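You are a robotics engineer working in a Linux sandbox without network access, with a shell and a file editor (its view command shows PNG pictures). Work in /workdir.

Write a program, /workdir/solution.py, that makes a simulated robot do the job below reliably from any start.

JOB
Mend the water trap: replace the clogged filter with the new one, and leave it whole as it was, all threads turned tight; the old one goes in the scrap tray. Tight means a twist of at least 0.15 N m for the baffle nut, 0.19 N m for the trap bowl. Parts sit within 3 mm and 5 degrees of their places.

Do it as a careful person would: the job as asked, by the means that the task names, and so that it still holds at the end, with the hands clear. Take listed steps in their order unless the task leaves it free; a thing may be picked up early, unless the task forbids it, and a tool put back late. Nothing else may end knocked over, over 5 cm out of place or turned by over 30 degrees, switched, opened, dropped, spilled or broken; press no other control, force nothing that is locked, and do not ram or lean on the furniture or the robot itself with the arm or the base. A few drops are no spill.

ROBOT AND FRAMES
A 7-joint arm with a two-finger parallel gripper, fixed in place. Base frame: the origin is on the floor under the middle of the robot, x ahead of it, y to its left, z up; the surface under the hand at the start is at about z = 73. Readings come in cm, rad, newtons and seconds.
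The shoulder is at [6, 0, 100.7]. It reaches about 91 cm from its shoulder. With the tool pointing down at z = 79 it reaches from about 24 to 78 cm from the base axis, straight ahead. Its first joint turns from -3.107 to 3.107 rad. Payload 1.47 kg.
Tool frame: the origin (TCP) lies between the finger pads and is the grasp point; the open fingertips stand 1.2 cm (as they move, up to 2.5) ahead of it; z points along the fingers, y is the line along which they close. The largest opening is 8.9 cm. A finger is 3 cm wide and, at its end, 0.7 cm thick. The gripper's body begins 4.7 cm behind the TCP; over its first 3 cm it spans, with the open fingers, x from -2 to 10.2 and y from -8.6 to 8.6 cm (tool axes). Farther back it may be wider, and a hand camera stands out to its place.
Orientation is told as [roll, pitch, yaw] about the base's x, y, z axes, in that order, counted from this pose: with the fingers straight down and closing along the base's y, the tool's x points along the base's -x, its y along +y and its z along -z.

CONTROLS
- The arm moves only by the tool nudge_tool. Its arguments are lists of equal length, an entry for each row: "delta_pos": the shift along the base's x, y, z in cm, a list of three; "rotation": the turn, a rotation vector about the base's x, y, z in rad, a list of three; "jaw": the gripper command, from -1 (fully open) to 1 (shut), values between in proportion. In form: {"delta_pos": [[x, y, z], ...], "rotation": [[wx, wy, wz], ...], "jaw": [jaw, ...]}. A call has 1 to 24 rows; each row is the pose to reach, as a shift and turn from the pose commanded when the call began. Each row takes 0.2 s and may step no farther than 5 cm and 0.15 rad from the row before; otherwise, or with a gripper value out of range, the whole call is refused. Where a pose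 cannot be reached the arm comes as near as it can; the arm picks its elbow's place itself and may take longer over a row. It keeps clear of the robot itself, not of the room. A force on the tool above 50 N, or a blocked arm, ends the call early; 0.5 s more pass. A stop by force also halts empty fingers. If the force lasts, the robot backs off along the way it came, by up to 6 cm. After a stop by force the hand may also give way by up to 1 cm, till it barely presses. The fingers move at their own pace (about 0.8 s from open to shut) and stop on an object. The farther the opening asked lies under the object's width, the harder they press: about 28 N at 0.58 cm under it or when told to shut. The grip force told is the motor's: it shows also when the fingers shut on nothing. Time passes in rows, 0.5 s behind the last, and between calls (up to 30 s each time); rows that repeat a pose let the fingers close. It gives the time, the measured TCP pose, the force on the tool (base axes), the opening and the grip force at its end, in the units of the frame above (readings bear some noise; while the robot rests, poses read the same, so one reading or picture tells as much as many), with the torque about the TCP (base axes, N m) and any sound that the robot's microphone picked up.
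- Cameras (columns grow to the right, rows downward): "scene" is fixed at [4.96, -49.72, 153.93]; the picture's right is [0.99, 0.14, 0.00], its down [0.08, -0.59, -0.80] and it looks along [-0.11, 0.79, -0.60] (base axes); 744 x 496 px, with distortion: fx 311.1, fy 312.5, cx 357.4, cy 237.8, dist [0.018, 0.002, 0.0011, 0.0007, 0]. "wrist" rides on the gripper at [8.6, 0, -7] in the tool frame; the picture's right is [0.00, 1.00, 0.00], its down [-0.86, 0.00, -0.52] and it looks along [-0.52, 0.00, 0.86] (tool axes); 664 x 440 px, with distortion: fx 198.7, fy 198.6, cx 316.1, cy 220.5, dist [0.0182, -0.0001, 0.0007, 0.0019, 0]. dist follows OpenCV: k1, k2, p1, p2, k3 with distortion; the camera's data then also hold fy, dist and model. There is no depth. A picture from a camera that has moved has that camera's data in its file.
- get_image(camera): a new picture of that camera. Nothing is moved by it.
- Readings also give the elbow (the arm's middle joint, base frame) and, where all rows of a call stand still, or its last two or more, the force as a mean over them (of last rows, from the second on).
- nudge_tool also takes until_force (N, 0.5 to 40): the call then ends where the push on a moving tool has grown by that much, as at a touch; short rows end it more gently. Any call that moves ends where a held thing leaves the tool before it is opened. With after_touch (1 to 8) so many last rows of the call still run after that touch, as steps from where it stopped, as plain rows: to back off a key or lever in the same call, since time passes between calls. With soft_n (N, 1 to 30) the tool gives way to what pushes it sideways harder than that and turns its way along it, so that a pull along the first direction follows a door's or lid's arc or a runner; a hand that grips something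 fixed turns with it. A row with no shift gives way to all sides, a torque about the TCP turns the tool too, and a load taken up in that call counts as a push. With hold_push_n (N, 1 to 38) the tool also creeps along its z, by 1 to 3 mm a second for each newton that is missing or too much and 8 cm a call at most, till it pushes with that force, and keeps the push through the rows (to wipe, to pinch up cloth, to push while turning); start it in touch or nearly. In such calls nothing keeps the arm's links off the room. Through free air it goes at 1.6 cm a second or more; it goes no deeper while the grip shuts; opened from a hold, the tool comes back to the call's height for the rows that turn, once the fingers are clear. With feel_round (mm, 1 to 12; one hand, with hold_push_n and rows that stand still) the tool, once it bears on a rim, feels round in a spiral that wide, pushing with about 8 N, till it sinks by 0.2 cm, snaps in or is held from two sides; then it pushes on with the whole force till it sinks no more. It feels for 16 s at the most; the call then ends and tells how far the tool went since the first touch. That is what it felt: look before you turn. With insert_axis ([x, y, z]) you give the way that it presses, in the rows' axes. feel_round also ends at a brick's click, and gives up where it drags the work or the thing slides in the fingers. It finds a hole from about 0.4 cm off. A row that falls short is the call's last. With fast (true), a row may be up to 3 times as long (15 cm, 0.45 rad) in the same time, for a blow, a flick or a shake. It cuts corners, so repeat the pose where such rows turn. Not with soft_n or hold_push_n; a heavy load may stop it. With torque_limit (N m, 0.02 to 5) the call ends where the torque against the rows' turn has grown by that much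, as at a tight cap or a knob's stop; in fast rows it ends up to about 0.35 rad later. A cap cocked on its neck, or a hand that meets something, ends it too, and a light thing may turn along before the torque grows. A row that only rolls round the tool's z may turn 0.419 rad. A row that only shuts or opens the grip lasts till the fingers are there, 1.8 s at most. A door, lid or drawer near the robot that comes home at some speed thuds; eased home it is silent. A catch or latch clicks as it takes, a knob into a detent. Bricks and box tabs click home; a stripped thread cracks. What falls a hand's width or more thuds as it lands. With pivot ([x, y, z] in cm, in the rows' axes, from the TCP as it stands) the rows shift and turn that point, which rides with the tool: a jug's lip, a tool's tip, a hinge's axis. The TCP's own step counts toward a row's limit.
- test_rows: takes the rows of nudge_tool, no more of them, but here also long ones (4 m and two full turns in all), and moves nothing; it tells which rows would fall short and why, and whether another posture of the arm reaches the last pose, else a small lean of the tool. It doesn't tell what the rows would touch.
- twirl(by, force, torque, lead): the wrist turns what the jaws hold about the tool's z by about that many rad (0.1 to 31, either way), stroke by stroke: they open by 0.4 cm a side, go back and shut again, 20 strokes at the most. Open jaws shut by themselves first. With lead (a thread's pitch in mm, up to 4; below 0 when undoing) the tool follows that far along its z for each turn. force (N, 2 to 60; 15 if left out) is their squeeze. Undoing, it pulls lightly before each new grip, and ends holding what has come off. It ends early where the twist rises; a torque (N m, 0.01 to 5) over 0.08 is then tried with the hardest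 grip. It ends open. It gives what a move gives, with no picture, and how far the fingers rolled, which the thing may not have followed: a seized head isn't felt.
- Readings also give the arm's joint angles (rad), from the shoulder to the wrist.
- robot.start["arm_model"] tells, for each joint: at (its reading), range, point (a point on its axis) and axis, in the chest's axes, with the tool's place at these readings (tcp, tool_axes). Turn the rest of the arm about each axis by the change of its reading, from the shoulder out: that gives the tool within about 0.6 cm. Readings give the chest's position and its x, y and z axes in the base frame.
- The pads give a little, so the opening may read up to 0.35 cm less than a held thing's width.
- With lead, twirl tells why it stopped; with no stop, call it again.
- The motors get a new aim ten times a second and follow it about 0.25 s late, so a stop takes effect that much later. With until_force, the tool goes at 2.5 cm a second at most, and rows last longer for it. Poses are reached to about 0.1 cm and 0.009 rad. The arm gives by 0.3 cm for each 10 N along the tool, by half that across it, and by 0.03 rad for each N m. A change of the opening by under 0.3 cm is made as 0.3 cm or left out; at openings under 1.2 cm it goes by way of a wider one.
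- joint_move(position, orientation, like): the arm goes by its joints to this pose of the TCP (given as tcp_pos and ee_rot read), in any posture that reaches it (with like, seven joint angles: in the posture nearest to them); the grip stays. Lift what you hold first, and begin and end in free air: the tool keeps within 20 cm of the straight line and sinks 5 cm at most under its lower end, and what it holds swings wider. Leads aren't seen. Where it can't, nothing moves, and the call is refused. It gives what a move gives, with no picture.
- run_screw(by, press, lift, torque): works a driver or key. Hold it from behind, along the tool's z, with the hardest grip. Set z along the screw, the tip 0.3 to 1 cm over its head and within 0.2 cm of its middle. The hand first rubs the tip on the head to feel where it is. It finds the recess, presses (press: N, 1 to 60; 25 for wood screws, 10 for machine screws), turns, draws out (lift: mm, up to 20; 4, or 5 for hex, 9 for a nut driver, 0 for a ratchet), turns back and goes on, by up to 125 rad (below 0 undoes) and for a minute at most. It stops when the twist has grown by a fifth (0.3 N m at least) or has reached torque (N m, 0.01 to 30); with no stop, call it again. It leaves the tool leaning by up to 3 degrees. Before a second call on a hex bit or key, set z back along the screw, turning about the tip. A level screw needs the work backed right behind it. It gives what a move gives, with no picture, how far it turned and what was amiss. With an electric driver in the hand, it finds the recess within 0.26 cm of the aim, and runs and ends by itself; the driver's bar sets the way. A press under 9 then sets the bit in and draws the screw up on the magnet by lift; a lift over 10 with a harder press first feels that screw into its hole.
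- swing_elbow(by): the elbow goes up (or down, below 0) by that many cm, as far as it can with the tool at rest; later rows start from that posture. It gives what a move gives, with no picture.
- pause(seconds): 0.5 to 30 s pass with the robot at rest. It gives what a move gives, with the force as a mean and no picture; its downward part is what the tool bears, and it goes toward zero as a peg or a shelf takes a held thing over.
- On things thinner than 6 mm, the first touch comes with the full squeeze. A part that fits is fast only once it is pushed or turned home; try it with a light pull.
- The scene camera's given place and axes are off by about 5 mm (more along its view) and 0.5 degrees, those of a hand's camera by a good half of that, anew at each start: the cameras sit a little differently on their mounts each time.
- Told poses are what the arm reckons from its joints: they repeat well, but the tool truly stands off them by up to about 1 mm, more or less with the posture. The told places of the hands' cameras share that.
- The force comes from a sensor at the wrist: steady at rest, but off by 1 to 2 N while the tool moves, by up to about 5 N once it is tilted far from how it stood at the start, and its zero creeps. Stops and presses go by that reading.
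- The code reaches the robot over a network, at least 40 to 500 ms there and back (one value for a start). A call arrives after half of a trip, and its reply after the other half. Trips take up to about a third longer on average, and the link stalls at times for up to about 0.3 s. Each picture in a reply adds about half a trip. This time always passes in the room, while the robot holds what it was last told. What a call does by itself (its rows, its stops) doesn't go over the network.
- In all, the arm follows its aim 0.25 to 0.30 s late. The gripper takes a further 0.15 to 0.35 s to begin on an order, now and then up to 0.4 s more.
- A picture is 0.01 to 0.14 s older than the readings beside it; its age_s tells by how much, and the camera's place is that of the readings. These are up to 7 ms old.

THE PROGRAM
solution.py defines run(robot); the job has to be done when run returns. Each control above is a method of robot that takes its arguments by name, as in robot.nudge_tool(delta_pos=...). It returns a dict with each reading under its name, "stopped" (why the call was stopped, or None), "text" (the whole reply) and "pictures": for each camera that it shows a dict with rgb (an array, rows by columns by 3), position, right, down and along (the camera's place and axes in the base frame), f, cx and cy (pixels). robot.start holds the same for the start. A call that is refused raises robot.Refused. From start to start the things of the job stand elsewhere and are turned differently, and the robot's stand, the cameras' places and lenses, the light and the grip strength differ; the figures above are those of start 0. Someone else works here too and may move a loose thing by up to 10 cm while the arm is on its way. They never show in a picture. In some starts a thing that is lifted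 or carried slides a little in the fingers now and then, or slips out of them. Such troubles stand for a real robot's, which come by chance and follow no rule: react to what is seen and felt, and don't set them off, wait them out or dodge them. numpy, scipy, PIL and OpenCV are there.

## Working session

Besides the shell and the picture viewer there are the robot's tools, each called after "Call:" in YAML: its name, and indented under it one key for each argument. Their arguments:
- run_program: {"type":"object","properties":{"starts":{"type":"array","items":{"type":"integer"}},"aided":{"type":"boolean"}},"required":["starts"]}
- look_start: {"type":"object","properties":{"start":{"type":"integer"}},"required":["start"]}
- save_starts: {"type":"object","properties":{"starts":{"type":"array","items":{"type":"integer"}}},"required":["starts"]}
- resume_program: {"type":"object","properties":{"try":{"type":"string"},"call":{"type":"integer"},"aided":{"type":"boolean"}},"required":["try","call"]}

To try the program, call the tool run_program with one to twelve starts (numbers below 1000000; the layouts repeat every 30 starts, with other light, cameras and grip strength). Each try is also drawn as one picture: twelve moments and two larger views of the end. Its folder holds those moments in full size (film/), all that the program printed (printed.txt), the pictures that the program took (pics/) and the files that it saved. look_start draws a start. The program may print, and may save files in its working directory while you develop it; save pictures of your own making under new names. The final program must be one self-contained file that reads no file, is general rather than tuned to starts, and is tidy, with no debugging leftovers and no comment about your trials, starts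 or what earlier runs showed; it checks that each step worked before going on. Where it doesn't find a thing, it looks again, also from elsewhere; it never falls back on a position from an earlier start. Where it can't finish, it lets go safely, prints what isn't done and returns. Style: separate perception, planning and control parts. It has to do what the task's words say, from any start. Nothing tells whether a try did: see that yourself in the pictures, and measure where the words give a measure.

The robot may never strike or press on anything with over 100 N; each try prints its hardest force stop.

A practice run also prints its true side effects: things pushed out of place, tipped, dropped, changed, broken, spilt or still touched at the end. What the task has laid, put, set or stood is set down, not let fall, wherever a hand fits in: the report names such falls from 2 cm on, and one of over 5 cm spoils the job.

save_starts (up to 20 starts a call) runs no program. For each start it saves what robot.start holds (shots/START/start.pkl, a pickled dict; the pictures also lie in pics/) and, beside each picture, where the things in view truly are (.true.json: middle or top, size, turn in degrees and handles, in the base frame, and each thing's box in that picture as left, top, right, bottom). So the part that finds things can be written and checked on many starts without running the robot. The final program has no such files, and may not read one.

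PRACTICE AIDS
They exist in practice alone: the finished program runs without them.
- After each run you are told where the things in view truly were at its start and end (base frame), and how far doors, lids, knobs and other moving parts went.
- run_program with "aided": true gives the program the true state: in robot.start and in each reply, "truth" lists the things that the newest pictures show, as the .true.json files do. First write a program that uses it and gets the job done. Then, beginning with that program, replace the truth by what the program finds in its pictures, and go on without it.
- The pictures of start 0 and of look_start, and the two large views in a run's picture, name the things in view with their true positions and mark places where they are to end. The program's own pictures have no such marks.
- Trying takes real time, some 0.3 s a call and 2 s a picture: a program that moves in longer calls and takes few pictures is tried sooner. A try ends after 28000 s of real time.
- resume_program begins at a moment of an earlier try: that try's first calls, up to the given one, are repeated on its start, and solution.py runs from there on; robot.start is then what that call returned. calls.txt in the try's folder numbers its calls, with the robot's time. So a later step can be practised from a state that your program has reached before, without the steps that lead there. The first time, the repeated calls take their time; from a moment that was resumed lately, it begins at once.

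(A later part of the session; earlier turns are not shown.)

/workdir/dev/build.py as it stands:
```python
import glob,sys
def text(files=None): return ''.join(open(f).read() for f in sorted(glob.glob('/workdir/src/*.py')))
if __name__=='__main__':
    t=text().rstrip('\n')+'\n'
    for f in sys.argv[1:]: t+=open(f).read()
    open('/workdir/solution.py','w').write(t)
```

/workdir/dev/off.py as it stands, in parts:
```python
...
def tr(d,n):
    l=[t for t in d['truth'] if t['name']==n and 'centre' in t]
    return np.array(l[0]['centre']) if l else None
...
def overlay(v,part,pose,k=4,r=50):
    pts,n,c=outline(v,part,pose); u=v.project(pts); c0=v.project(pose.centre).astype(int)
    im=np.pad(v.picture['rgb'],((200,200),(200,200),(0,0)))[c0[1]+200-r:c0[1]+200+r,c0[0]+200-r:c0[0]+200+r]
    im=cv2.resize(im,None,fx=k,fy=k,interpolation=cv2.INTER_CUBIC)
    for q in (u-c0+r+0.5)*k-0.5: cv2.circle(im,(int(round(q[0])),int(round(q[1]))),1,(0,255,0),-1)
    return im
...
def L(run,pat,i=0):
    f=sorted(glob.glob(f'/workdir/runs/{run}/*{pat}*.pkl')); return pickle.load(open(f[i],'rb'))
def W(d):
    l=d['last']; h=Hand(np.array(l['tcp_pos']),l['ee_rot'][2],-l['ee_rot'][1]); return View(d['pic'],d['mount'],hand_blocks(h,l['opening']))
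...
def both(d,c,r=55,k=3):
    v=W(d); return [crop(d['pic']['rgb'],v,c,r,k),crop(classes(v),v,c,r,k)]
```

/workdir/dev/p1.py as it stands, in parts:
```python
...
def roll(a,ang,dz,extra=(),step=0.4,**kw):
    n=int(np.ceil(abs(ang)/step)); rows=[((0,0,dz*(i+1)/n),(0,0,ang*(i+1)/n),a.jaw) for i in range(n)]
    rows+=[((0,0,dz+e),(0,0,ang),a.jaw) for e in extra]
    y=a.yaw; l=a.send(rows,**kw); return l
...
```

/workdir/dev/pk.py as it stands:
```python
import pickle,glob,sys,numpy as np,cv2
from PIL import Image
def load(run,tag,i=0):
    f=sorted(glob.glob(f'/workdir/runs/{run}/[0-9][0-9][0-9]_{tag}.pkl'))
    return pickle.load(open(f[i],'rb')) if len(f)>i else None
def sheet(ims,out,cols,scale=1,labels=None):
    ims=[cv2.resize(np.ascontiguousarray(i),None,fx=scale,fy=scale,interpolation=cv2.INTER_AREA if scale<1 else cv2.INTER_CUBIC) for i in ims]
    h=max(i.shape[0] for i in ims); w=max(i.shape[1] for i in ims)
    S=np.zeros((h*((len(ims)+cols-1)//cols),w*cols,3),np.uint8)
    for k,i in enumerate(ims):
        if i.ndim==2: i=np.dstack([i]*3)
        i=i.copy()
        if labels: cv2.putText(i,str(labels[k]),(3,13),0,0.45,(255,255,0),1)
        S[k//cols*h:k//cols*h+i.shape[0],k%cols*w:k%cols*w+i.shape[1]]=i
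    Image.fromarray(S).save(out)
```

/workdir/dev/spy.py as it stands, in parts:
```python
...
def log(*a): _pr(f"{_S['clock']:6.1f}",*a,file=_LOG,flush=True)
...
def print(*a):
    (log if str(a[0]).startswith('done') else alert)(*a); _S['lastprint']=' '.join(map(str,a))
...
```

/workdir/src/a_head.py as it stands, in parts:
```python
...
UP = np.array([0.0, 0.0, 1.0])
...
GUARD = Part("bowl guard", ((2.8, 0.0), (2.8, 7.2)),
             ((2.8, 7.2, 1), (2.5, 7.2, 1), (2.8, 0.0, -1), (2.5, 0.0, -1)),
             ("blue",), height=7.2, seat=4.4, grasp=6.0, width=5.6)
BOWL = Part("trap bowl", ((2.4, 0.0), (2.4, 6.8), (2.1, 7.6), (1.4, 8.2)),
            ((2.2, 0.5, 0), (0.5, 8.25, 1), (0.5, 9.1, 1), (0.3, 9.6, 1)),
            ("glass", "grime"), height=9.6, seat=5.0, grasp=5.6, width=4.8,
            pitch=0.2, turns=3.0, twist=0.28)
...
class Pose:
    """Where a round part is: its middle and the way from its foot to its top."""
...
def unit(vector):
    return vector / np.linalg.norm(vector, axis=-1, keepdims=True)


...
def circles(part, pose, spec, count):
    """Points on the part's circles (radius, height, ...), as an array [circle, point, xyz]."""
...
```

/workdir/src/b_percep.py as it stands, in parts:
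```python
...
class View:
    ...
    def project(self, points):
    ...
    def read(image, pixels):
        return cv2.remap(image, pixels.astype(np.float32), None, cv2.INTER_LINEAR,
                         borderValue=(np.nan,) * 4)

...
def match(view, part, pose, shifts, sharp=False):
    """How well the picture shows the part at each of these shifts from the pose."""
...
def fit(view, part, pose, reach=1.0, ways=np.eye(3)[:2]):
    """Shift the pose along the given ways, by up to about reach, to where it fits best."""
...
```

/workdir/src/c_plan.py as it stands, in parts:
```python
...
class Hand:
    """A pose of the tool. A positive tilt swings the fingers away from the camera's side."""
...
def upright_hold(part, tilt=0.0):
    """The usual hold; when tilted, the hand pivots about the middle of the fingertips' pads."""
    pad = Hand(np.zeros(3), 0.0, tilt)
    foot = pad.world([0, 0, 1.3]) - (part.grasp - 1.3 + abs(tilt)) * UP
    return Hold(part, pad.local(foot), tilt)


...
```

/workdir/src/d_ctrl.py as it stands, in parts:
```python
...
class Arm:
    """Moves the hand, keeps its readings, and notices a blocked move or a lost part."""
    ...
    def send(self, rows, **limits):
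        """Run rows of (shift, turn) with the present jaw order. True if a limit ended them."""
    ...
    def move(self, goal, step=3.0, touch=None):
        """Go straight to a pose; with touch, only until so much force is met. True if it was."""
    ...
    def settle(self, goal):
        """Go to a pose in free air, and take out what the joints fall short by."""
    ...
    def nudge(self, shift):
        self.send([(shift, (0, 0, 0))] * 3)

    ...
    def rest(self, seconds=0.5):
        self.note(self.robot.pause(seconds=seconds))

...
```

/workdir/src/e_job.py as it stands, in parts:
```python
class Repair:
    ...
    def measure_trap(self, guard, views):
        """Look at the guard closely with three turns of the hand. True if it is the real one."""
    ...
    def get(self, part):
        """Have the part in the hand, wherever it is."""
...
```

```bash
cd /workdir && cat > dev/v1.py <<'E'
exec(open('/workdir/dev/off.py').read())
ims=[]
for run,pat,n in (('014_start30','012_','trap bowl'),('014_start55','009_','trap bowl')):
    d=L(run,pat); v=W(d); print([(t['name'],t.get('centre')) for t in d['truth']]); c=np.array([*d['last']['tcp_pos'][:2],82.8]); ims+=both(d,c,75,2); print(c, d['last']['tcp_pos'],d['last']['ee_rot'])
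    p=Pose(c); print([round(float(x),2) for x in match(v,BOWL,p,np.outer(np.arange(-.8,.81,.2),UP))],match(v,BOWL,p,np.zeros((1,3)),True))
    ims.append(overlay(v,BOWL,p,2,75))
for run,pat,n in (('014_start30','009_','bowl guard'),('014_start30','011_','bowl guard'),('014_start37','007_','bowl guard'),('014_start30','008_','bowl guard'),('014_start30','010_','bowl guard'),('014_start49','007_','bowl guard')):
    d=L(run,pat); v=W(d); c=tr(d,n); ims+=both(d,c,50,3)[:1]
sheet(ims,'dev/v.png',3); print('ok')
E
python3 dev/v1.py
```

```text
[]
[68.84 25.11 82.8 ] [68.84, 25.11, 91.35] [-0.004, -0.002, -1.192]
[0.17, 0.2, 0.21, 0.24, 0.28, 0.27, 0.23, 0.2, 0.19] [0.65]
[('new filter', [71.6, 15.5, 74.7]), ('baffle nut', [64.0, 20.0, 83.3]), ('trap bowl', [64.0, 20.0, 82.8]), ('bowl guard', [55.0, 8.4, 76.6]), ('clogged filter', [64.0, 20.0, 80.9]), ('scrap tray', None), ('scrap tray', [47.1, 22.0, 74.1]), ('water trap leaflet', [85.8, 8.4, 86.3])]
[63.98 20.04 82.8 ] [63.98, 20.04, 91.26] [-0.003, -0.002, -1.239]
[0.28, 0.3, 0.33, 0.34, 0.35, 0.4, 0.43, 0.41, 0.34] [0.75]<string>:32: RuntimeWarning: invalid value encountered in cast
Traceback (most recent call last):
  File "/workdir/dev/v1.py", line 8, in <module>
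    d=L(run,pat); v=W(d); c=tr(d,n); ims+=both(d,c,50,3)[:1]
                                          ~~~~^^^^^^^^^^
  File "<string>", line 34, in both
  File "<string>", line 32, in crop
cv2.error: OpenCV(4.12.0) /io/opencv/modules/imgproc/src/resize.cpp:4208: error: (-215:Assertion failed) !ssize.empty() in function 'resize'
```

```bash
cd /workdir && cat > dev/v1.py <<'E'
exec(open('/workdir/dev/off.py').read())
ims=[]
for run,pat in (('014_start30','012_'),('014_start55','009_')):
    d=L(run,pat); v=W(d); c=np.array([*d['last']['tcp_pos'][:2],82.8]); ims+=both(d,c,75,2)
    ims.append(overlay(v,BOWL,Pose(c),2,75))
for run,pat in (('014_start30','009_'),('014_start30','011_'),('014_start37','007_'),('014_start30','010_'),('014_start55','027_'),('014_start49','007_')):
    d=L(run,pat); v=W(d); c=np.array([*d['last']['tcp_pos'][:2],76.6]); ims+=both(d,c,50,3)[:1]
sheet(ims,'dev/v.png',3); print('ok')
E
python3 dev/v1.py
```

```text
ok
```

View /workdir/dev/v.png

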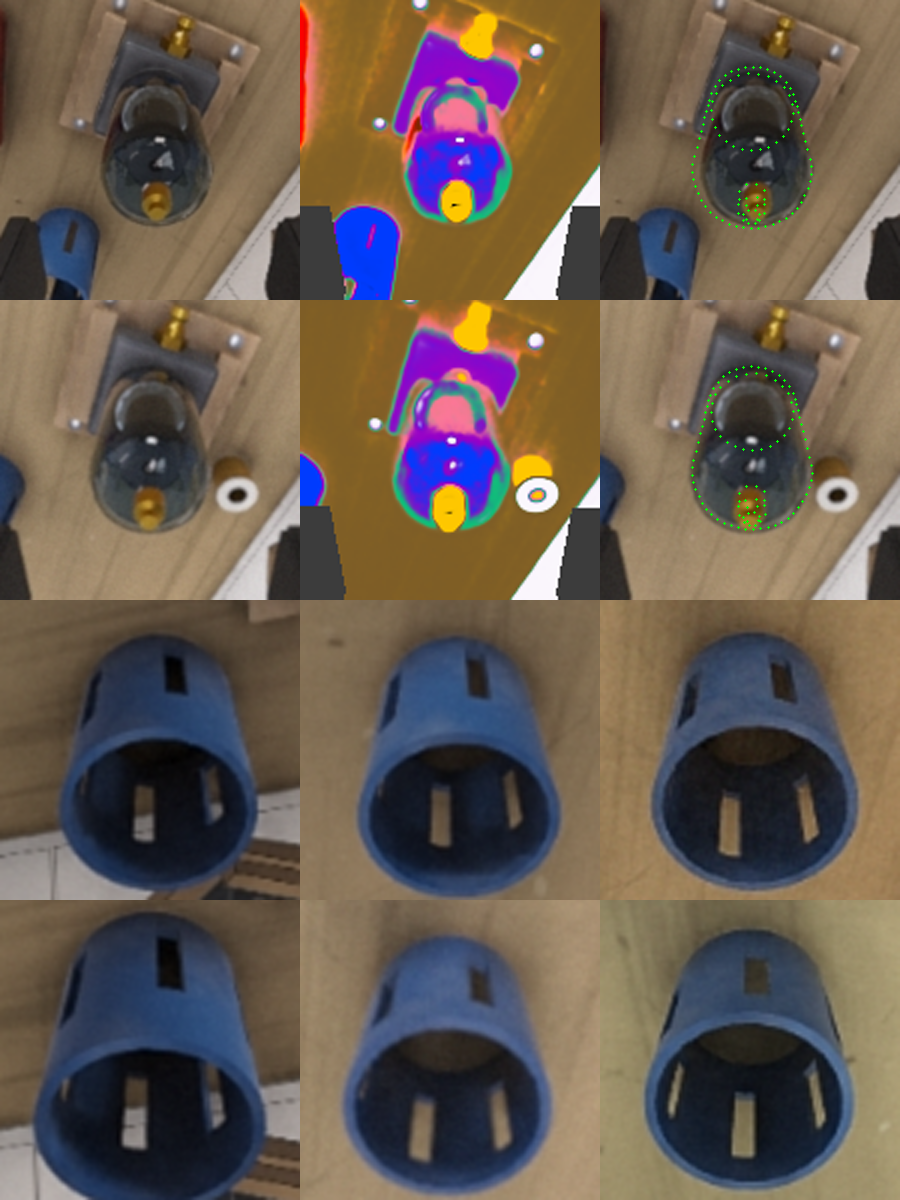

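```bash
cd /workdir && cat runs/014_start30/printed.txt | cut -c1-300; cat > dev/v1.py <<'E'
exec(open('/workdir/dev/off.py').read())
ims=[]
for run,pat in (('014_start30','009_'),('014_start30','011_'),('014_start30','010_'),('014_start37','007_'),('014_start55','027_'),('014_start49','007_')):
    d=L(run,pat); v=W(d); c=np.array([*d['last']['tcp_pos'][:2],76.6]); p=fit(v,GUARD,Pose(c),1.0); print(p)
    to=v.origin-p.centre; a0=np.arctan2(to[1],to[0])
    A=a0+np.linspace(-1.2,1.2,200); H=np.linspace(7.2,0,216)
    P=p.centre+np.stack([2.8*np.cos(A)[None]+0*H[:,None],2.8*np.sin(A)[None]+0*H[:,None],H[:,None]-3.6+0*A[None]],-1)
    ims.append(v.read(v.picture['rgb'].astype(np.float32),v.project(P)).astype(np.uint8))
    A=a0+np.pi+np.linspace(-1.2,1.2,200)
    P=p.centre+np.stack([2.5*np.cos(A)[None]+0*H[:,None],2.5*np.sin(A)[None]+0*H[:,None],H[:,None]-3.6+0*A[None]],-1)
    ims.append(v.read(v.picture['rgb'].astype(np.float32),v.project(P)).astype(np.uint8))
sheet(ims,'dev/v.png',6); print('ok')
E
python3 dev/v1.py
```

```text
56 slide bowl guard [-4.88 10.83 -8.04] tilt 180 tcp [67.0, 10.0, 87.27]
56 trying again: the bowl guard slipped out of the fingers
76 ['pick_up.bowlguard'] None ['out of reach, approached as far as the arm can: row 5 (row 5: the arm is stretched; short by 0.6 cm and 0.0 rad)']
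104 trying again: the trap bowl is not on the trap
122 ['find.trapbowl'] None ['out of reach, approached as far as the arm can: row 4 (row 4: the arm is stretched; short by 0.8 cm and 0.0 rad)']
155 trying again: the trap bowl has fallen over
164 ['level_on_trap.trapbowl'] None ['out of reach, approached as far as the arm can: row 5 (row 5: the arm is stretched; short by 1.2 cm and 0.017 rad)']
174 trying again: the trap bowl has fallen over
195 stopped: the trap bowl has fallen over. Not done: take off the trap bowl; take off the baffle nut; put the clogged filter in the scrap tray; fit the new filter; fit the baffle nut; fit the trap bowl; fit the bowl guard; check the scrap tray
END stopped: the trap bowl has fallen over.  201.0 calls 108 cpu 12
Pose(centre=array([76.89, 16.75, 76.6 ]), axis=array([0., 0., 1.]), score=0.8733399942626551)
Pose(centre=array([67.28, 10.05, 76.6 ]), axis=array([0., 0., 1.]), score=0.7849828855500204)
Pose(centre=array([76.82, 16.64, 76.6 ]), axis=array([0., 0., 1.]), score=0.7944261841331977)
Pose(centre=array([59.45,  8.48, 76.6 ]), axis=array([0., 0., 1.]), score=0.9980998992919922)
Pose(centre=array([54.93,  8.41, 76.6 ]), axis=array([0., 0., 1.]), score=0.9981254577636719)
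Pose(centre=array([58.93, -5.35, 76.6 ]), axis=array([0., 0., 1.]), score=0.992734146118164)
ok
```

View /workdir/dev/v.png

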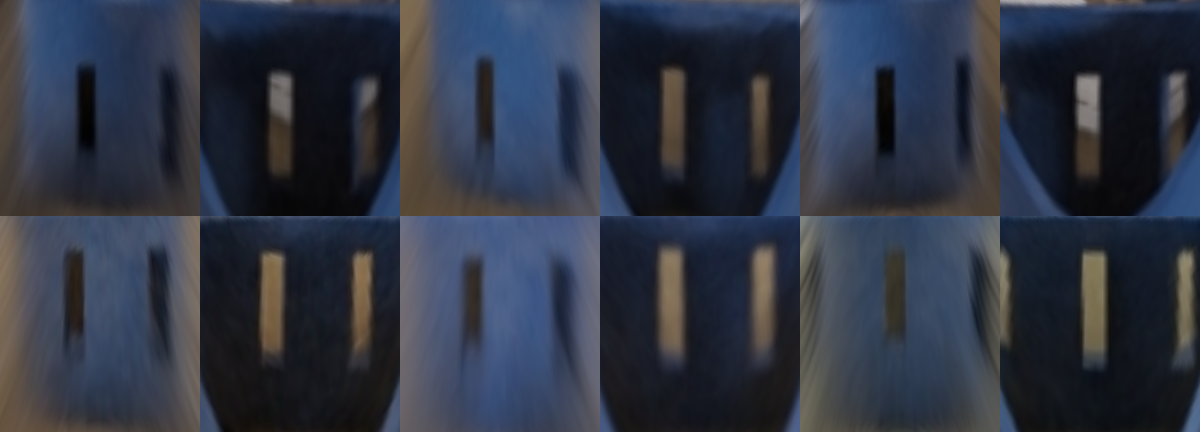

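```bash
cd /workdir && sed -n '/>>> unsnap/,+16p' runs/014_start36/log.txt | cut -c1-200 | head -22; grep -B4 '>>> unsnap' runs/014_start36/log.txt | head -5 | cut -c1-200; sed -n '/lower_onto_trap.bowlguard/,+40p' runs/014_start55/log.txt | cut -c1-220 | head -36
```

```text
  36.0 >>> unsnap call 22
  37.2      23 nudge 3  [68.98, 5.15, 83.45] [-0.004, -1.491] F [1.7, -0.03, -3.79] M 0.0 o 5.57 q7 -1.681  
  38.4      24 nudge 3  [68.98, 5.15, 83.45] [-0.004, -1.491] F [3.41, 0.03, -9.37] M 0.01 o 5.57 q7 -1.681  
  39.6      25 nudge 3  [68.98, 5.14, 83.45] [-0.002, -1.491] F [3.08, 0.6, -11.95] M 0.0 o 5.57 q7 -1.681  
  41.6      26 nudge 3  [69.13, 5.14, 84.5] [-0.001, -1.49] F [0.62, 0.23, -0.14] M -0.01 o 5.57 q7 -1.679  ['heard: pop']
  41.6 >>> lift_off.bowlguard call 26
  42.6      27 nudge 2  [69.11, 5.12, 84.51] [0.0, -1.491] F [7.7, 0.0, -4.9] M 0.0 o 5.57 q7 -1.679  
  42.6   in hand bowl guard [ 0.12 -0.05 -2.41] 1
  43.9      28 nudge 9  [68.78, 5.15, 85.18] [0.002, -1.485] F [5.5, 0.7, -1.4] M 0.03 o 5.57 q7 -1.679 in row 4: the force on the tool passed its limit at  
  43.9 ## ['lift_off.bowlguard'] stopped in row 4: the force on the tool passed its limit at 55 N (the readings are from after the stop); the commanded pose is now the measured one []
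  43.9 ## slide bowl guard [ 0.04  0.09 -0.57] tilt 0 tcp [68.78, 5.15, 85.18]
  43.9 ## trying again: the hand met something
  43.9 > recover.bowlguard call 28
  43.9 >> put_down call 28
  45.2      29 nudge 7  [68.8, 5.18, 86.58] [0.003, -1.48] F [6.1, 0.5, -3.1] M 0.01 o 5.57 q7 -1.679 in row 4: the force on the tool passed its limit at  
  45.2 ## ['put_down'] stopped in row 4: the force on the tool passed its limit at 75 N (the readings are from after the stop); the commanded pose is now the measured one []
  45.2 ## slide bowl guard [ 0.03  0.01 -1.3 ] tilt 0 tcp [68.8, 5.18, 86.58]
  32.0      19 nudge 2  [69.0, 5.15, 83.45] [0.003, -1.491] F [0.3, -0.3, 0.1] M 0.01 o 7.19 q7 -1.684  
  33.0      20 nudge 2  [68.92, 5.09, 83.35] [-0.008, -1.482] F [0.1, -0.3, 0.1] M 0.0 o 7.19 q7 -1.684  
  34.0      21 nudge 2  [68.98, 5.15, 83.45] [-0.002, -1.491] F [0.2, 0.0, 0.0] M 0.01 o 7.19 q7 -1.681  
  36.0      22 nudge 2  [68.98, 5.15, 83.44] [-0.004, -1.491] F [0.12, -0.11, 0.14] M 0.0 o 5.57 q7 -1.681  
  36.0 >>> unsnap call 22
 753.6 >> lower_onto_trap.bowlguard call 454
 756.2      455 nudge 10  [55.0, 8.42, 95.41] [0.0, -1.393] F [-0.3, -0.3, -0.9] M 0.0 o 5.49 q7 -1.597  
 756.2   in hand bowl guard [-0.08  0.01 -2.41] 0
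 758.0      456 nudge 6  [63.88, 20.09, 95.36] [0.0, -1.238] F [-0.2, -0.4, -0.8] M -0.01 o 5.49 q7 -1.602  
 759.0      457 nudge 2  [63.99, 20.04, 95.45] [0.0, -1.237] F [-0.2, -0.5, -0.8] M 0.0 o 5.49 q7 -1.602  
 760.0      458 nudge 2  [63.94, 20.2, 95.39] [0.0, -1.237] F [0.0, -0.5, -0.8] M 0.01 o 5.49 q7 -1.6  
 761.0      459 nudge 2  [63.88, 20.01, 95.37] [0.0, -1.238] F [-0.2, -0.3, -0.6] M 0.0 o 5.49 q7 -1.602  
 764.6      460 nudge 24 {'until_force': 4} [63.89, 20.1, 91.42] [0.0, -1.238] F [-0.2, -0.2, 0.2] M 0.0 o 5.49 q7 -1.616 in row 15: the force on the tool changed by as much  
 777.2      461 nudge 4 {'hold_push_n': 8, 'feel_round': 4, 'insert_axis': [0, 0, -1]} [63.94, 20.04, 83.57] [0.0, -1.237] F [0.69, -1.6, 0.51] M 0.01 o 5.49 q7 -1.621  
 777.2 ## ['lower_onto_trap.bowlguard'] None []
 778.3      462 nudge 4 {'until_force': 4} [63.95, 20.04, 83.57] [0.0, -1.237] F [0.6, -1.3, 0.6] M 0.01 o 5.49 q7 -1.621 in row 3: the force on the tool changed by as much a 
 779.9      463 nudge 2  [63.93, 20.06, 83.56] [0.0, -1.237] F [-0.05, -0.49, 0.09] M 0.0 o 7.23 q7 -1.621  
 781.1      464 nudge 3  [63.93, 20.08, 89.41] [-0.002, -1.236] F [-0.3, 0.0, -0.2] M 0.0 o 7.23 q7 -1.609  
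 782.1      465 nudge 2  [63.83, 20.07, 91.41] [-0.002, -1.237] F [-0.2, -0.1, -0.3] M 0.0 o 7.23 q7 -1.607  
 782.1 >> snap_home call 465
 783.7      466 nudge 2  [63.92, 20.07, 91.39] [-0.002, -1.237] F [-0.26, -0.22, -0.28] M 0.0 o 5.13 q7 -1.607  
 784.9      467 nudge 3  [63.9, 20.09, 88.33] [-0.002, -1.236] F [-0.5, -0.1, -0.2] M 0.0 o 5.13 q7 -1.607  
 785.9      468 nudge 2  [63.94, 19.99, 88.33] [-0.002, -1.238] F [-0.4, -0.2, -0.2] M 0.0 o 5.13 q7 -1.609  
 786.9      469 nudge 2  [63.94, 20.04, 88.31] [0.009, -1.236] F [-0.3, -0.2, -0.2] M -0.01 o 5.13 q7 -1.616  
 789.6      470 nudge 14 {'until_force': 2} [63.94, 20.07, 87.04] [-0.002, -1.238] F [0.0, -0.2, 0.4] M 0.0 o 5.13 q7 -1.609 in row 11: the force on the tool changed by as much  
 790.8      471 nudge 3  [63.99, 20.08, 87.01] [-0.002, -1.236] F [-1.11, -0.52, 3.7] M 0.01 o 5.13 q7 -1.609  
 792.0      472 nudge 3  [64.0, 20.07, 87.0] [-0.002, -1.237] F [-1.93, -0.74, 7.55] M 0.01 o 5.19 q7 -1.607  
 793.8      473 nudge 3  [63.99, 20.06, 86.98] [-0.004, -1.237] F [-3.82, -1.36, 11.84] M 0.0 o 5.19 q7 -1.607  
 794.8      474 nudge 3  [64.05, 20.06, 86.95] [-0.002, -1.238] F [-0.5, -0.1, 4.8] M 0.0 o 5.16 q7 -1.606 in row 1: the held thing left the tool; the commande 
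 796.0      475 nudge 3  [64.15, 20.1, 86.94] [-0.002, -1.238] F [-1.9, -0.72, 8.04] M 0.0 o 5.19 q7 -1.607  
 798.0      476 nudge 3  [64.06, 20.07, 86.85] [0.0, -1.236] F [-3.91, -1.29, 12.2] M 0.01 o 5.31 q7 -1.609  
 799.2      477 nudge 3  [64.05, 20.07, 86.8] [0.0, -1.236] F [-5.1, -1.76, 14.94] M 0.01 o 5.37 q7 -1.609  
 801.1      478 nudge 3  [63.82, 19.97, 86.19] [0.002, -1.237] F [-5.42, -1.74, 16.99] M 0.0 o 6.33 q7 -1.609  ['heard: snap']
 802.7      479 nudge 2  [63.9, 20.01, 87.87] [-0.003, -1.238] F [-0.1, -0.3, -0.2] M 0.0 o 5.07 q7 -1.602  
 803.7      480 nudge 2  [63.85, 20.01, 88.36] [0.003, -1.237] F [-0.1, -0.3, -0.4] M 0.0 o 5.07 q7 -1.607  
 804.7      481 nudge 2  [63.99, 20.09, 88.35] [-0.005, -1.237] F [-0.2, -0.5, -0.2] M 0.0 o 5.07 q7 -1.6  
 805.7      482 nudge 2  [64.0, 20.01, 88.28] [0.004, -1.237] F [-0.1, -0.3, 0.0] M 0.01 o 5.07 q7 -1.607  
 805.7 >> level_on_trap.bowlguard call 482
 806.9      483 nudge 3  [63.96, 20.01, 91.43] [0.004, -1.237] F [-0.3, -0.2, -0.2] M 0.0 o 5.07 q7 -1.604  
 807.9      484 nudge 2  [63.97, 20.02, 91.46] [0.004, -1.237] F [-0.2, -0.2, -0.1] M 0.0 o 5.07 q7 -1.604  
 807.9    = level_on_trap 0.17037037037036384
```

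```bash
cd /workdir && cat > dev/x1.py <<'E'

def run(robot):
    arm=Arm(robot); arm.asked=0.0; arm.hold=upright_hold(GUARD)
    def show(t): 
        l=arm.last; print(t,l['clock'],l['tcp_pos'],l['ee_rot'],'F',l.get('mean force',l['ft_force']),'M',l['moment'],l['stopped'] and l['stopped'][:50],arm.heard,[ (t['centre'],t['tilt']) for t in l.get('truth',[]) if t['name']=='bowl guard'])
    zero=arm.force
    for i in range(12):
        across = np.clip(0.015 * (arm.force - zero) * [1, 1, 0], -0.15, 0.15)
        arm.nudge(across+0.25*UP); show('pull')
        if 'pop' in arm.heard: break
    arm.move(replace(arm.hand,xyz=np.array([68.92,5.13,arm.hand.xyz[2]]))); show('centre')
    arm.send([(UP*0.5*(i+1),(0,0,0)) for i in range(22)],soft_n=2); show('soft')
    arm.rest(); show('rest')
    arm.settle(Hand(np.array([68.85,5.13,95.4]),-1.491)); show('off')
    arm.send([(-UP*0.5*(i+1),(0,0,0)) for i in range(24)],soft_n=2,until_force=6); show('soft down')
    arm.rest(); show('rest')
    print(robot.test_rows(delta_pos=[[0,0,20],[20,0,20],[-20,0,0]],rotation=[[0,0,0],[0,0,0],[0,1.2,0]],jaw=[1,1,1]))
    print(robot.test_rows(delta_pos=[[0,0,5]],rotation=[[0,0,0]],jaw=[1]))
_n=Arm.note
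def _nn(s,r): s.last=r; _n(s,r)
Arm.note=_nn
E
python3 dev/build.py dev/x1.py
```

```text
(no output)
```

Call:
resume_program:
  try: "014_start36"
  call: 22
  aided: true

```text
start 36: the program crashed; ended at 46 s after 6 calls; force stops 0; side effects: none; picture: runs/015_start36/film.png
truly, at the start (base frame, cm): new filter middle [77.9, 9.5, 74.7], turned -60.0 degrees; baffle nut middle [69.0, 5.0, 83.3], turned -90.0 degrees; trap bowl middle [69.0, 5.0, 82.8], turned -90.0 degrees; bowl guard middle [69.0, 5.0, 81.0], turned -90.0 degrees; scrap tray top [58.2, 6.9, 73.4], turned 95.0 degrees; scrap tray middle [58.2, 6.9, 74.1], turned 95.0 degrees
truly, at the end (base frame, cm): new filter middle [77.9, 9.5, 74.7], turned -60.0 degrees; baffle nut middle [69.0, 5.0, 83.3], turned -90.0 degrees; trap bowl middle [69.0, 5.0, 82.8], turned -89.0 degrees; bowl guard middle [69.0, 5.0, 81.1], turned -65.0 degrees; clogged filter middle [69.0, 5.0, 80.9], turned -90.0 degrees; scrap tray top [58.2, 6.9, 73.4], turned 95.0 degrees; scrap tray middle [58.2, 6.9, 74.1], turned 95.0 degrees; water trap leaflet middle [87.1, -21.3, 86.3], turned -97.0 degrees
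pull 37.2 [68.98, 5.16, 83.43] [0.003, -0.003, -1.491] F [1.7, -0.03, -3.75] M [0.02, -0.01, 0.0] None  [([69.0, 5.0, 81.0], 0)]
pull 38.4 [68.98, 5.16, 83.43] [0.003, -0.003, -1.491] F [3.41, 0.03, -9.37] M [0.04, -0.09, 0.01] None  [([69.0, 5.0, 81.0], 0)]
pull 39.6 [68.98, 5.15, 83.43] [0.003, -0.002, -1.491] F [3.11, 0.59, -11.95] M [0.03, -0.17, 0.0] None  [([69.0, 5.0, 81.0], 0)]
pull 41.6 [69.11, 5.13, 84.48] [0.009, -0.002, -1.491] F [0.64, 0.24, -0.25] M [0.04, -0.04, -0.01] None heard: pop [([69.2, 5.0, 82.0], 1)]
centre 42.6 [69.11, 5.14, 84.47] [0.007, -0.004, -1.491] F [4.8, 0.2, 1.1] M [0.02, -0.17, 0.0] None heard: pop [([69.2, 5.0, 82.0], 1)]
Traceback (most recent call last):
  File "solution.py", line 1186, in run
    arm.send([(UP*0.5*(i+1),(0,0,0)) for i in range(22)],soft_n=2); show('soft')
    ~~~~~~~~^^^^^^^^^^^^^^^^^^^^^^^^^^^^^^^^^^^^^^^^^^^^^^^^^^^^^^
  File "solution.py", line 638, in send
    raise Slipped(f"the {part.name} slipped out of the fingers")
<run_path>.Slipped: the bowl guard slipped out of the fingers
```

```bash
cd /workdir && cat > dev/x1.py <<'E'

def run(robot):
    arm=Arm(robot); arm.asked=0.0
    def show(t): 
        l=arm.last; print(t,l['clock'],l['tcp_pos'],l['ee_rot'],'F',l.get('mean force',l['ft_force']),'M',l['moment'],l['opening'],l['stopped'] and l['stopped'][:80],arm.heard,[ (t['centre'],t['tilt'],t['yaw']) for t in l.get('truth',[]) if t['name']=='bowl guard'])
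    zero=arm.force
    for i in range(12):
        across = np.clip(0.015 * (arm.force - zero) * [1, 1, 0], -0.15, 0.15)
        arm.nudge(across+0.25*UP)
        if 'pop' in arm.heard: break
    show('pop')
    for k in range(6):
        arm.send([(UP*0.5*(i+1),(0,0,0)) for i in range(3)],soft_n=2); show('soft')
    arm.rest(); show('rest')
    print(robot.test_rows(delta_pos=[[0,0,20],[20,0,20],[-20,0,0]],rotation=[[0,0,0],[0,0,0],[0,1.2,0]],jaw=[1,1,1]))
    print(robot.test_rows(delta_pos=[[0,0,5]],rotation=[[0,0,0]],jaw=[1]))
_n=Arm.note
def _nn(s,r): s.last=r; _n(s,r)
Arm.note=_nn
E
python3 dev/build.py dev/x1.py
```

```text
(no output)
```

Call:
resume_program:
  try: "014_start36"
  call: 22
  aided: true

```text
start 36: the program ran to its end; ended at 50 s after 13 calls; force stops 0; side effects: trap guard is still touched; picture: runs/016_start36/film.png
truly, at the start (base frame, cm): new filter middle [77.9, 9.5, 74.7], turned -60.0 degrees; baffle nut middle [69.0, 5.0, 83.3], turned -90.0 degrees; trap bowl middle [69.0, 5.0, 82.8], turned -90.0 degrees; bowl guard middle [69.0, 5.0, 81.0], turned -90.0 degrees; scrap tray top [58.2, 6.9, 73.4], turned 95.0 degrees; scrap tray middle [58.2, 6.9, 74.1], turned 95.0 degrees
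truly, at the end (base frame, cm): new filter middle [77.9, 9.5, 74.7], turned -60.0 degrees; baffle nut middle [69.0, 5.0, 83.3], turned -90.0 degrees; trap bowl middle [69.0, 5.0, 82.8], turned -90.0 degrees; bowl guard middle [69.2, 5.0, 90.8], turned -90.0 degrees; clogged filter middle [69.0, 5.0, 80.9], turned -90.0 degrees; scrap tray top [58.2, 6.9, 73.4], turned 95.0 degrees; scrap tray middle [58.2, 6.9, 74.1], turned 95.0 degrees; water trap leaflet middle [87.1, -21.3, 86.3], turned -97.0 degrees
.0, 90.8], 1, -90.0)]
{'stopped': None, 'text': 'would fall short: row 1, 2, 3 (row 1: the arm is stretched; short by 4.4 cm and 0.0 rad; another posture of the arm reaches the last pose)', 'would fall short': 'row 1, 2, 3 (row 1: the arm is stretched; short by 4.4 cm and 0.0 rad; another posture of the arm reaches the last pose)', 'truth': [{'name': 'new filter', 'centre': [77.9, 9.5, 74.7], 'size': [2.6, 2.6, 3.4], 'yaw': -60.0, 'tilt': 0, 'foot_top_z': [73.0, 76.4]}, {'name': 'baffle nut', 'centre': [69.0, 5.0, 83.3], 'size': [3.2, 3.2, 1.5], 'yaw': -90.0, 'tilt': 0, 'foot_top_z': [82.6, 84.1]}, {'name': 'trap bowl', 'centre': [69.0, 5.0, 82.8], 'size': [4.8, 4.8, 9.6], 'yaw': -90.0, 'tilt': 0, 'foot_top_z': [78.0, 87.6]}, {'name': 'bowl guard', 'centre': [69.2, 5.0, 90.8], 'size': [5.6, 5.6, 7.2], 'yaw': -90.0, 'tilt': 1, 'foot_top_z': [87.2, 94.4]}, {'name': 'clogged filter', 'centre': [69.0, 5.0, 80.9], 'size': [2.6, 2.6, 3.4], 'yaw': -90.0, 'tilt': 0, 'foot_top_z': [79.2, 82.6]}, {'name': 'scrap tray', 'top': [58.2, 6.9, 73.4], 'size': [9.4, 7.4], 'yaw': 95.0}, {'name': 'scrap tray', 'centre': [58.2, 6.9, 74.1], 'size': [10.0, 8.0, 2.2], 'yaw': 95.0, 'tilt': 0, 'foot_top_z': [73.0, 75.2]}, {'name': 'water trap leaflet', 'centre': [87.1, -21.3, 86.3], 'size':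 [42.0, 19.3, 26.5], 'yaw': -97.0, 'tilt': 0, 'foot_top_z': [73.0, 99.5]}], 'pictures': {}}
{'stopped': None, 'text': 'every row is in reach', 'every row is in reach': '', 'truth': [{'name': 'new filter', 'centre': [77.9, 9.5, 74.7], 'size': [2.6, 2.6, 3.4], 'yaw': -60.0, 'tilt': 0, 'foot_top_z': [73.0, 76.4]}, {'name': 'baffle nut', 'centre': [69.0, 5.0, 83.3], 'size': [3.2, 3.2, 1.5], 'yaw': -90.0, 'tilt': 0, 'foot_top_z': [82.6, 84.1]}, {'name': 'trap bowl', 'centre': [69.0, 5.0, 82.8], 'size': [4.8, 4.8, 9.6], 'yaw': -90.0, 'tilt': 0, 'foot_top_z': [78.0, 87.6]}, {'name': 'bowl guard', 'centre': [69.2, 5.0, 90.8], 'size': [5.6, 5.6, 7.2], 'yaw': -90.0, 'tilt': 1, 'foot_top_z': [87.2, 94.4]}, {'name': 'clogged filter', 'centre': [69.0, 5.0, 80.9], 'size': [2.6, 2.6, 3.4], 'yaw': -90.0, 'tilt': 0, 'foot_top_z': [79.2, 82.6]}, {'name': 'scrap tray', 'top': [58.2, 6.9, 73.4], 'size': [9.4, 7.4], 'yaw': 95.0}, {'name': 'scrap tray', 'centre': [58.2, 6.9, 74.1], 'size': [10.0, 8.0, 2.2], 'yaw': 95.0, 'tilt': 0, 'foot_top_z': [73.0, 75.2]}, {'name': 'water trap leaflet', 'centre': [87.1, -21.3, 86.3], 'size': [42.0, 19.3, 26.5], 'yaw': -97.0, 'tilt': 0, 'foot_top_z': [73.0, 99.5]}], 'pictures': {}}
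```

```bash
cd /workdir && head -8 runs/016_start36/printed.txt | cut -c1-250; cat runs/015_start36/calls.txt | tail -3 | cut -c1-300
```

```text
pop 41.6 [69.11, 5.13, 84.48] [0.009, -0.002, -1.491] F [0.64, 0.24, -0.25] M [0.04, -0.04, -0.01] 5.57 None heard: pop [([69.2, 5.0, 82.0], 1, -90.0)]
soft 42.8 [69.06, 5.11, 84.57] [0.007, -0.002, -1.491] F [7.8, -0.2, -17.7] M [0.01, -0.82, 0.01] 5.61 None heard: pop [([69.1, 5.0, 82.1], 2, -90.0)]
soft 44.0 [69.18, 5.12, 87.36] [-0.005, 0.002, -1.49] F [0.3, 0.0, -0.6] M [0.01, 0.06, 0.0] 5.61 None heard: pop [([69.2, 5.0, 84.9], 1, -90.0)]
soft 45.2 [69.14, 5.15, 88.84] [-0.005, 0.002, -1.49] F [0.3, -0.1, -0.8] M [0.02, 0.04, 0.0] 5.61 None heard: pop [([69.2, 5.0, 86.3], 1, -90.0)]
soft 46.5 [69.14, 5.15, 90.31] [-0.005, 0.002, -1.49] F [0.3, 0.1, -1.0] M [-0.02, 0.05, 0.0] 5.61 None heard: pop [([69.2, 5.0, 87.8], 1, -90.0)]
soft 47.7 [69.21, 5.1, 91.82] [-0.005, 0.002, -1.49] F [0.2, -0.1, -0.6] M [0.01, 0.03, 0.0] 5.61 None heard: pop [([69.2, 5.0, 89.3], 1, -90.0)]
soft 48.9 [69.18, 5.13, 93.35] [-0.005, 0.002, -1.49] F [0.3, -0.2, -0.9] M [0.03, 0.06, 0.01] 5.61 None heard: pop [([69.2, 5.0, 90.9], 1, -90.0)]
rest 49.9 [69.17, 5.14, 93.3] [-0.005, 0.002, -1.49] F [0.32, -0.14, -0.83] M [0.03, 0.05, -0.01] 5.61 None heard: pop [([69.2, 5.0, 90.8], 1, -90.0)]
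26 41.6 s nudge_tool
27 42.6 s nudge_tool
28 45.8 s nudge_tool
```

```bash
cd /workdir && cat > dev/x1.py <<'E'

def run(robot):
    arm=Arm(robot); arm.asked=0.0
    def show(t): 
        l=arm.last; print(t,l['tcp_pos'],l['ee_rot'][:2],'F',l.get('mean force',l['ft_force']),'M',l['moment'][:2],l['opening'],l['stopped'] and 'S',[ (t['centre'],t['tilt']) for t in l.get('truth',[]) if t['name']=='bowl guard'][0])
    zero=arm.force
    for i in range(12):
        across = np.clip(0.015 * (arm.force - zero) * [1, 1, 0], -0.15, 0.15)
        arm.nudge(across+0.25*UP)
        if 'pop' in arm.heard: break
    show('pop')
    for d in ([-.1,0,0],[-.1,0,0],[.1,0,0],[.1,0,0],[.1,0,0],[.1,0,0],[-.1,0,0],[0,.1,0],[0,.1,0],[0,-.1,0],[0,-.1,0],[0,-.1,0],[0,0,.2],[0,0,.2],[0,0,.2],[0,0,.2]):
        arm.nudge(np.array(d)); show(d)
_n=Arm.note
def _nn(s,r): s.last=r; _n(s,r)
Arm.note=_nn
E
python3 dev/build.py dev/x1.py
```

```text
(no output)
```

Call:
resume_program:
  try: "014_start36"
  call: 22
  aided: true

```text
start 36: the program ran to its end; ended at 61 s after 20 calls; force stops 0; side effects: trap guard is still touched; picture: runs/017_start36/film.png
truly, at the start (base frame, cm): new filter middle [77.9, 9.5, 74.7], turned -60.0 degrees; baffle nut middle [69.0, 5.0, 83.3], turned -90.0 degrees; trap bowl middle [69.0, 5.0, 82.8], turned -90.0 degrees; bowl guard middle [69.0, 5.0, 81.0], turned -90.0 degrees; scrap tray top [58.2, 6.9, 73.4], turned 95.0 degrees; scrap tray middle [58.2, 6.9, 74.1], turned 95.0 degrees
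truly, at the end (base frame, cm): new filter middle [77.9, 9.5, 74.7], turned -60.0 degrees; baffle nut middle [69.0, 5.0, 83.3], turned -90.0 degrees; trap bowl middle [69.0, 5.0, 82.8], turned -90.0 degrees; bowl guard middle [69.2, 4.9, 82.6], turned -90.0 degrees; clogged filter middle [69.0, 5.0, 80.9], turned -90.0 degrees; scrap tray top [58.2, 6.9, 73.4], turned 95.0 degrees; scrap tray middle [58.2, 6.9, 74.1], turned 95.0 degrees; water trap leaflet middle [87.1, -21.3, 86.3], turned -97.0 degrees
pop [69.11, 5.13, 84.48] [0.009, -0.002] F [0.64, 0.24, -0.25] M [0.04, -0.04] 5.57 None ([69.2, 5.0, 82.0], 1)
[-0.1, 0, 0] [69.11, 5.13, 84.48] [0.009, -0.002] F [3.03, 0.49, 2.06] M [0.04, -0.03] 5.57 None ([69.2, 5.0, 82.0], 1)
[-0.1, 0, 0] [68.77, 5.15, 84.04] [-0.002, -0.004] F [1.79, -0.06, -0.52] M [0.03, 0.11] 5.57 None ([68.8, 5.0, 81.6], 0)
[0.1, 0, 0] [68.78, 5.15, 84.04] [-0.002, -0.004] F [-2.12, -0.39, -3.64] M [0.02, 0.13] 5.57 None ([68.8, 5.0, 81.6], 0)
[0.1, 0, 0] [69.15, 5.14, 84.59] [0.007, -0.002] F [-2.2, 0.01, -1.37] M [0.04, 0.08] 5.57 None ([69.2, 5.0, 82.2], 1)
[0.1, 0, 0] [69.19, 5.14, 84.57] [0.002, -0.002] F [-0.6, 0.11, 4.02] M [0.03, 0.21] 5.57 None ([69.2, 5.0, 82.1], 0)
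[0.1, 0, 0] [69.21, 5.12, 84.56] [-0.003, -0.002] F [-2.28, 0.49, 4.43] M [0.0, 0.32] 5.57 None ([69.2, 5.0, 82.1], 0)
[-0.1, 0, 0] [69.2, 5.12, 84.56] [-0.001, -0.002] F [-1.23, 0.02, 4.33] M [0.03, 0.29] 5.57 None ([69.2, 5.0, 82.1], 0)
[0, 0.1, 0] [69.2, 5.13, 84.56] [0.0, -0.002] F [-0.84, -1.23, 4.26] M [0.05, 0.27] 5.57 None ([69.2, 5.0, 82.1], 0)
[0, 0.1, 0] [69.19, 5.13, 84.55] [0.0, -0.002] F [-0.85, -1.31, 4.17] M [0.03, 0.26] 5.57 None ([69.2, 5.0, 82.1], 0)
[0, -0.1, 0] [69.19, 5.12, 84.55] [0.0, -0.002] F [-0.85, -1.33, 4.06] M [0.05, 0.26] 5.57 None ([69.2, 5.0, 82.1], 0)
[0, -0.1, 0] [69.19, 5.12, 84.54] [0.0, -0.002] F [-0.61, -0.03, 2.92] M [0.04, 0.21] 5.57 None ([69.2, 5.0, 82.1], 0)
[0, -0.1, 0] [69.18, 5.12, 84.54] [0.003, -0.002] F [0.21, 0.84, 2.69] M [0.04, 0.17] 5.57 None ([69.2, 5.0, 82.1], 0)
[0, 0, 0.2] [69.16, 5.11, 84.55] [0.005, -0.002] F [1.38, 1.5, 1.7] M [0.05, 0.04] 5.57 None ([69.2, 5.0, 82.1], 1)
[0, 0, 0.2] [69.16, 5.11, 84.54] [0.004, -0.002] F [1.75, 2.56, -0.42] M [0.06, -0.02] 5.57 None ([69.2, 5.0, 82.1], 0)
[0, 0, 0.2] [69.12, 5.12, 84.55] [0.01, 0.0] F [3.88, 2.01, -4.03] M [0.14, -0.27] 5.57 None ([69.2, 5.0, 82.1], 1)
[0, 0, 0.2] [69.13, 5.06, 85.04] [0.002, -0.004] F [-0.13, 0.27, -1.29] M [-0.06, 0.05] 5.57 None ([69.2, 4.9, 82.6], 0)
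```

```bash
cd /workdir && grep -n 'trap \[' runs/014_start42/log.txt | cut -c1-900; grep -n -A3 'find.newfilter' runs/014_start42/log.txt | cut -c1-200 | head; python3 - <<'E'
import pickle
s=pickle.load(open('/workdir/shots/0/start.pkl','rb'))
m=s['arm_model']
for k,v in m.items(): print(k,v)
E
```

```text
14:  13.2    = trap [69.   19.97] mount [ 0.08 -0.41  0.01 -0.   -0.    0.  ] Board(xy=array([51., 20.]), yaw=np.float64(1.6), score=np.float64(0.8870262530737311)) Board(xy=array([81.,  6.]), yaw=np.float64(-0.03999999999999937), score=np.float64(1.5056713244167765)) {'new filter': ([76.5, 23.5, 74.7], 177.0), 'baffle nut': ([69.0, 20.0, 83.3], -90.0), 'trap bowl': ([69.0, 20.0, 82.8], -90.0), 'bowl guard': ([69.0, 20.0, 81.0], -90.0), 'clogged filter': ([69.0, 20.0, 80.9], -90.0), 'scrap tray': ([51.2, 20.0, 74.1], -90.0), 'water trap leaflet': ([90.6, 5.7, 86.3], -93.0)}
12:  13.2 >> find.newfilter call 11
13-  13.2    = find None [83.19 25.84 74.7 ] [0. 0. 1.] 0.36 err [6.69 2.34 0.  ]
14-  13.2    = trap [69.   19.97] mount [ 0.08 -0.41  0.01 -0.   -0.    0.  ] Board(xy=array([51., 20.]), yaw=np.float64(1.6), score=np.float64(0.8870262530737311)) Board(xy=array([81.,  6.]), yaw=np.
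15-  13.2 done: find the trap, the tray and the new filter
at [0.7388, 0.03613, 0.02985, 1.67796, -0.00244, 1.42768, -2.3733]
range [[-3.05433, 3.05433], [-2.02458, 2.05949], [-3.05433, 3.05433], [-0.05236, 3.15905], [-3.05433, 3.05433], [-1.65806, 3.10669], [-3.05433, 3.05433]]
point [[6.0, 0.0, 0.0], [6.0, 0.0, 0.0], [6.78, 0.71, 29.28], [10.55, 4.36, 29.09], [35.72, 28.69, 31.88], [35.72, 28.69, 31.88], [41.19, 33.96, 22.18]]
axis [[0.0, 0.0, 1.0], [-0.6734, 0.7393, 0.0], [0.0267, 0.0243, 0.9994], [-0.6951, 0.7189, 0.0011], [0.7114, 0.6881, -0.1427], [-0.6954, 0.7187, -0.0013], [0.0009, -0.001, -1.0]]
slides [False, False, False, False, False, False, False]
tcp [41.21, 33.95, 7.2]
tool_axes [[-1.0, -0.0006, -0.0009], [-0.0006, 1.0, -0.001], [0.0009, -0.001, -1.0]]
```

```bash
cd /workdir && grep -n -i 'rim\|snap' dev/p1.py | head -8; cat > dev/v3.py <<'E'
exec(open('/workdir/dev/off.py').read())
def slots(view,pose,height):
    ring=circles(GUARD,pose,[(2.8,height+dh) for dh in(-.25,0,.25)],180)
    out=unit(ring[1]-ring[1].mean(0)); facing=(unit(view.origin-ring[1]-((view.origin-ring[1])@pose.axis)[:,None]*pose.axis)*out).sum(-1)>0.45
    rgb=view.read(np.log(view.picture['rgb'].astype(np.float32)+8),view.project(ring))[...,2].mean(0)
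    dip=(np.roll(rgb,5)+np.roll(rgb,-5))/2-rgb
    ang=np.arctan2(out[:,1],out[:,0])
    w=dip[facing]**2
    dip=np.minimum(np.roll(rgb,5),np.roll(rgb,-5))-rgb
    w=np.maximum(dip[facing],0)
    return w.max(), np.angle((w**2*np.exp(6j*ang[facing])).sum())/6
for f in sorted(glob.glob('runs/014*/*bowlguard.pkl')+glob.glob('runs/014*/*measure_trap.pkl')):
    d=pickle.load(open(f,'rb')); t=[t for t in d['truth'] if t['name']=='bowl guard']
    if not t or 'measure' in f: continue
    t=t[0]; v=W(d); p=fit(v,GUARD,Pose(np.array(t['centre'])),0.6)
    a,b=slots(v,p,5.6),slots(v,p,1.6); c=slots(v,p,3.6)
    print(f[14:60].ljust(46),t['tilt'],'top %.2f foot %.2f mid %.2f'%(a[0],b[0],c[0]),'phase %.1f %.1f'%(np.degrees(a[1])%60,np.degrees(c[1])%60),'true',t['yaw']%60)
E
python3 dev/v3.py
```

```text
103:    a.go([*c,90],ym); a.grip(5.1); a.go([*c,87.5]); a.fine([*c,87.5]); a.pic('rim'); a.go([*c,86],step=0.1,until_force=2); a.say('rim'); a.go([*c,88]); a.grip(7.2)
135:    a.grip(7.2); a.go([*c,88.5]); a.grip(5.1); a.go([*c,86],step=0.15,until_force=2); a.say('rim')
138:        if 'snap' in a.last['text'] or a.F()[2]>40: break
30/006_get.bowlguard-level_on_trap.bowlguard.p 0 top 0.78 foot 0.00 mid 0.77 phase 29.7 30.2 true 30.0
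36/006_get.bowlguard-level_on_trap.bowlguard.p 0 top 1.01 foot 0.01 mid 0.93 phase 30.1 30.2 true 30.0
37/006_get.bowlguard-level_on_trap.bowlguard.p 0 top 0.61 foot 0.10 mid 0.79 phase 30.9 30.6 true 30.0
37/007_put_down-sight.bowlguard.pkl            0 top 1.01 foot 0.05 mid 0.83 phase 22.0 22.7 true 22.0
42/006_get.bowlguard-level_on_trap.bowlguard.p 0 top 1.02 foot 0.04 mid 1.41 phase 29.7 30.6 true 30.0
42/007_put_down-sight.bowlguard.pkl            0 top 1.09 foot 0.04 mid 1.00 phase 21.3 21.9 true 21.0
49/006_get.bowlguard-level_on_trap.bowlguard.p 0 top 0.61 foot 0.08 mid 1.05 phase 30.8 30.7 true 30.0
49/007_put_down-sight.bowlguard.pkl            0 top 0.59 foot 0.03 mid 0.59 phase 19.8 20.2 true 19.0
55/007_get.bowlguard-level_on_trap.bowlguard.p 0 top 0.25 foot 0.18 mid 1.45 phase 32.9 32.5 true 30.0
55/008_put_down-sight.bowlguard.pkl            0 top 0.69 foot 0.08 mid 0.85 phase 21.5 21.7 true 21.0
55/027_pick_up.bowlguard-sight.bowlguard.pkl   0 top 0.57 foot 0.03 mid 0.77 phase 21.4 21.8 true 21.0
55/028_pick_up.bowlguard-sight.bowlguard.pkl   0 top 0.83 foot 0.07 mid 1.11 phase 21.5 21.5 true 21.0
55/029_refit.bowlguard-level_on_trap.bowlguard 0 top 0.52 foot 0.13 mid 1.56 phase 32.5 32.7 true 32.0
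```

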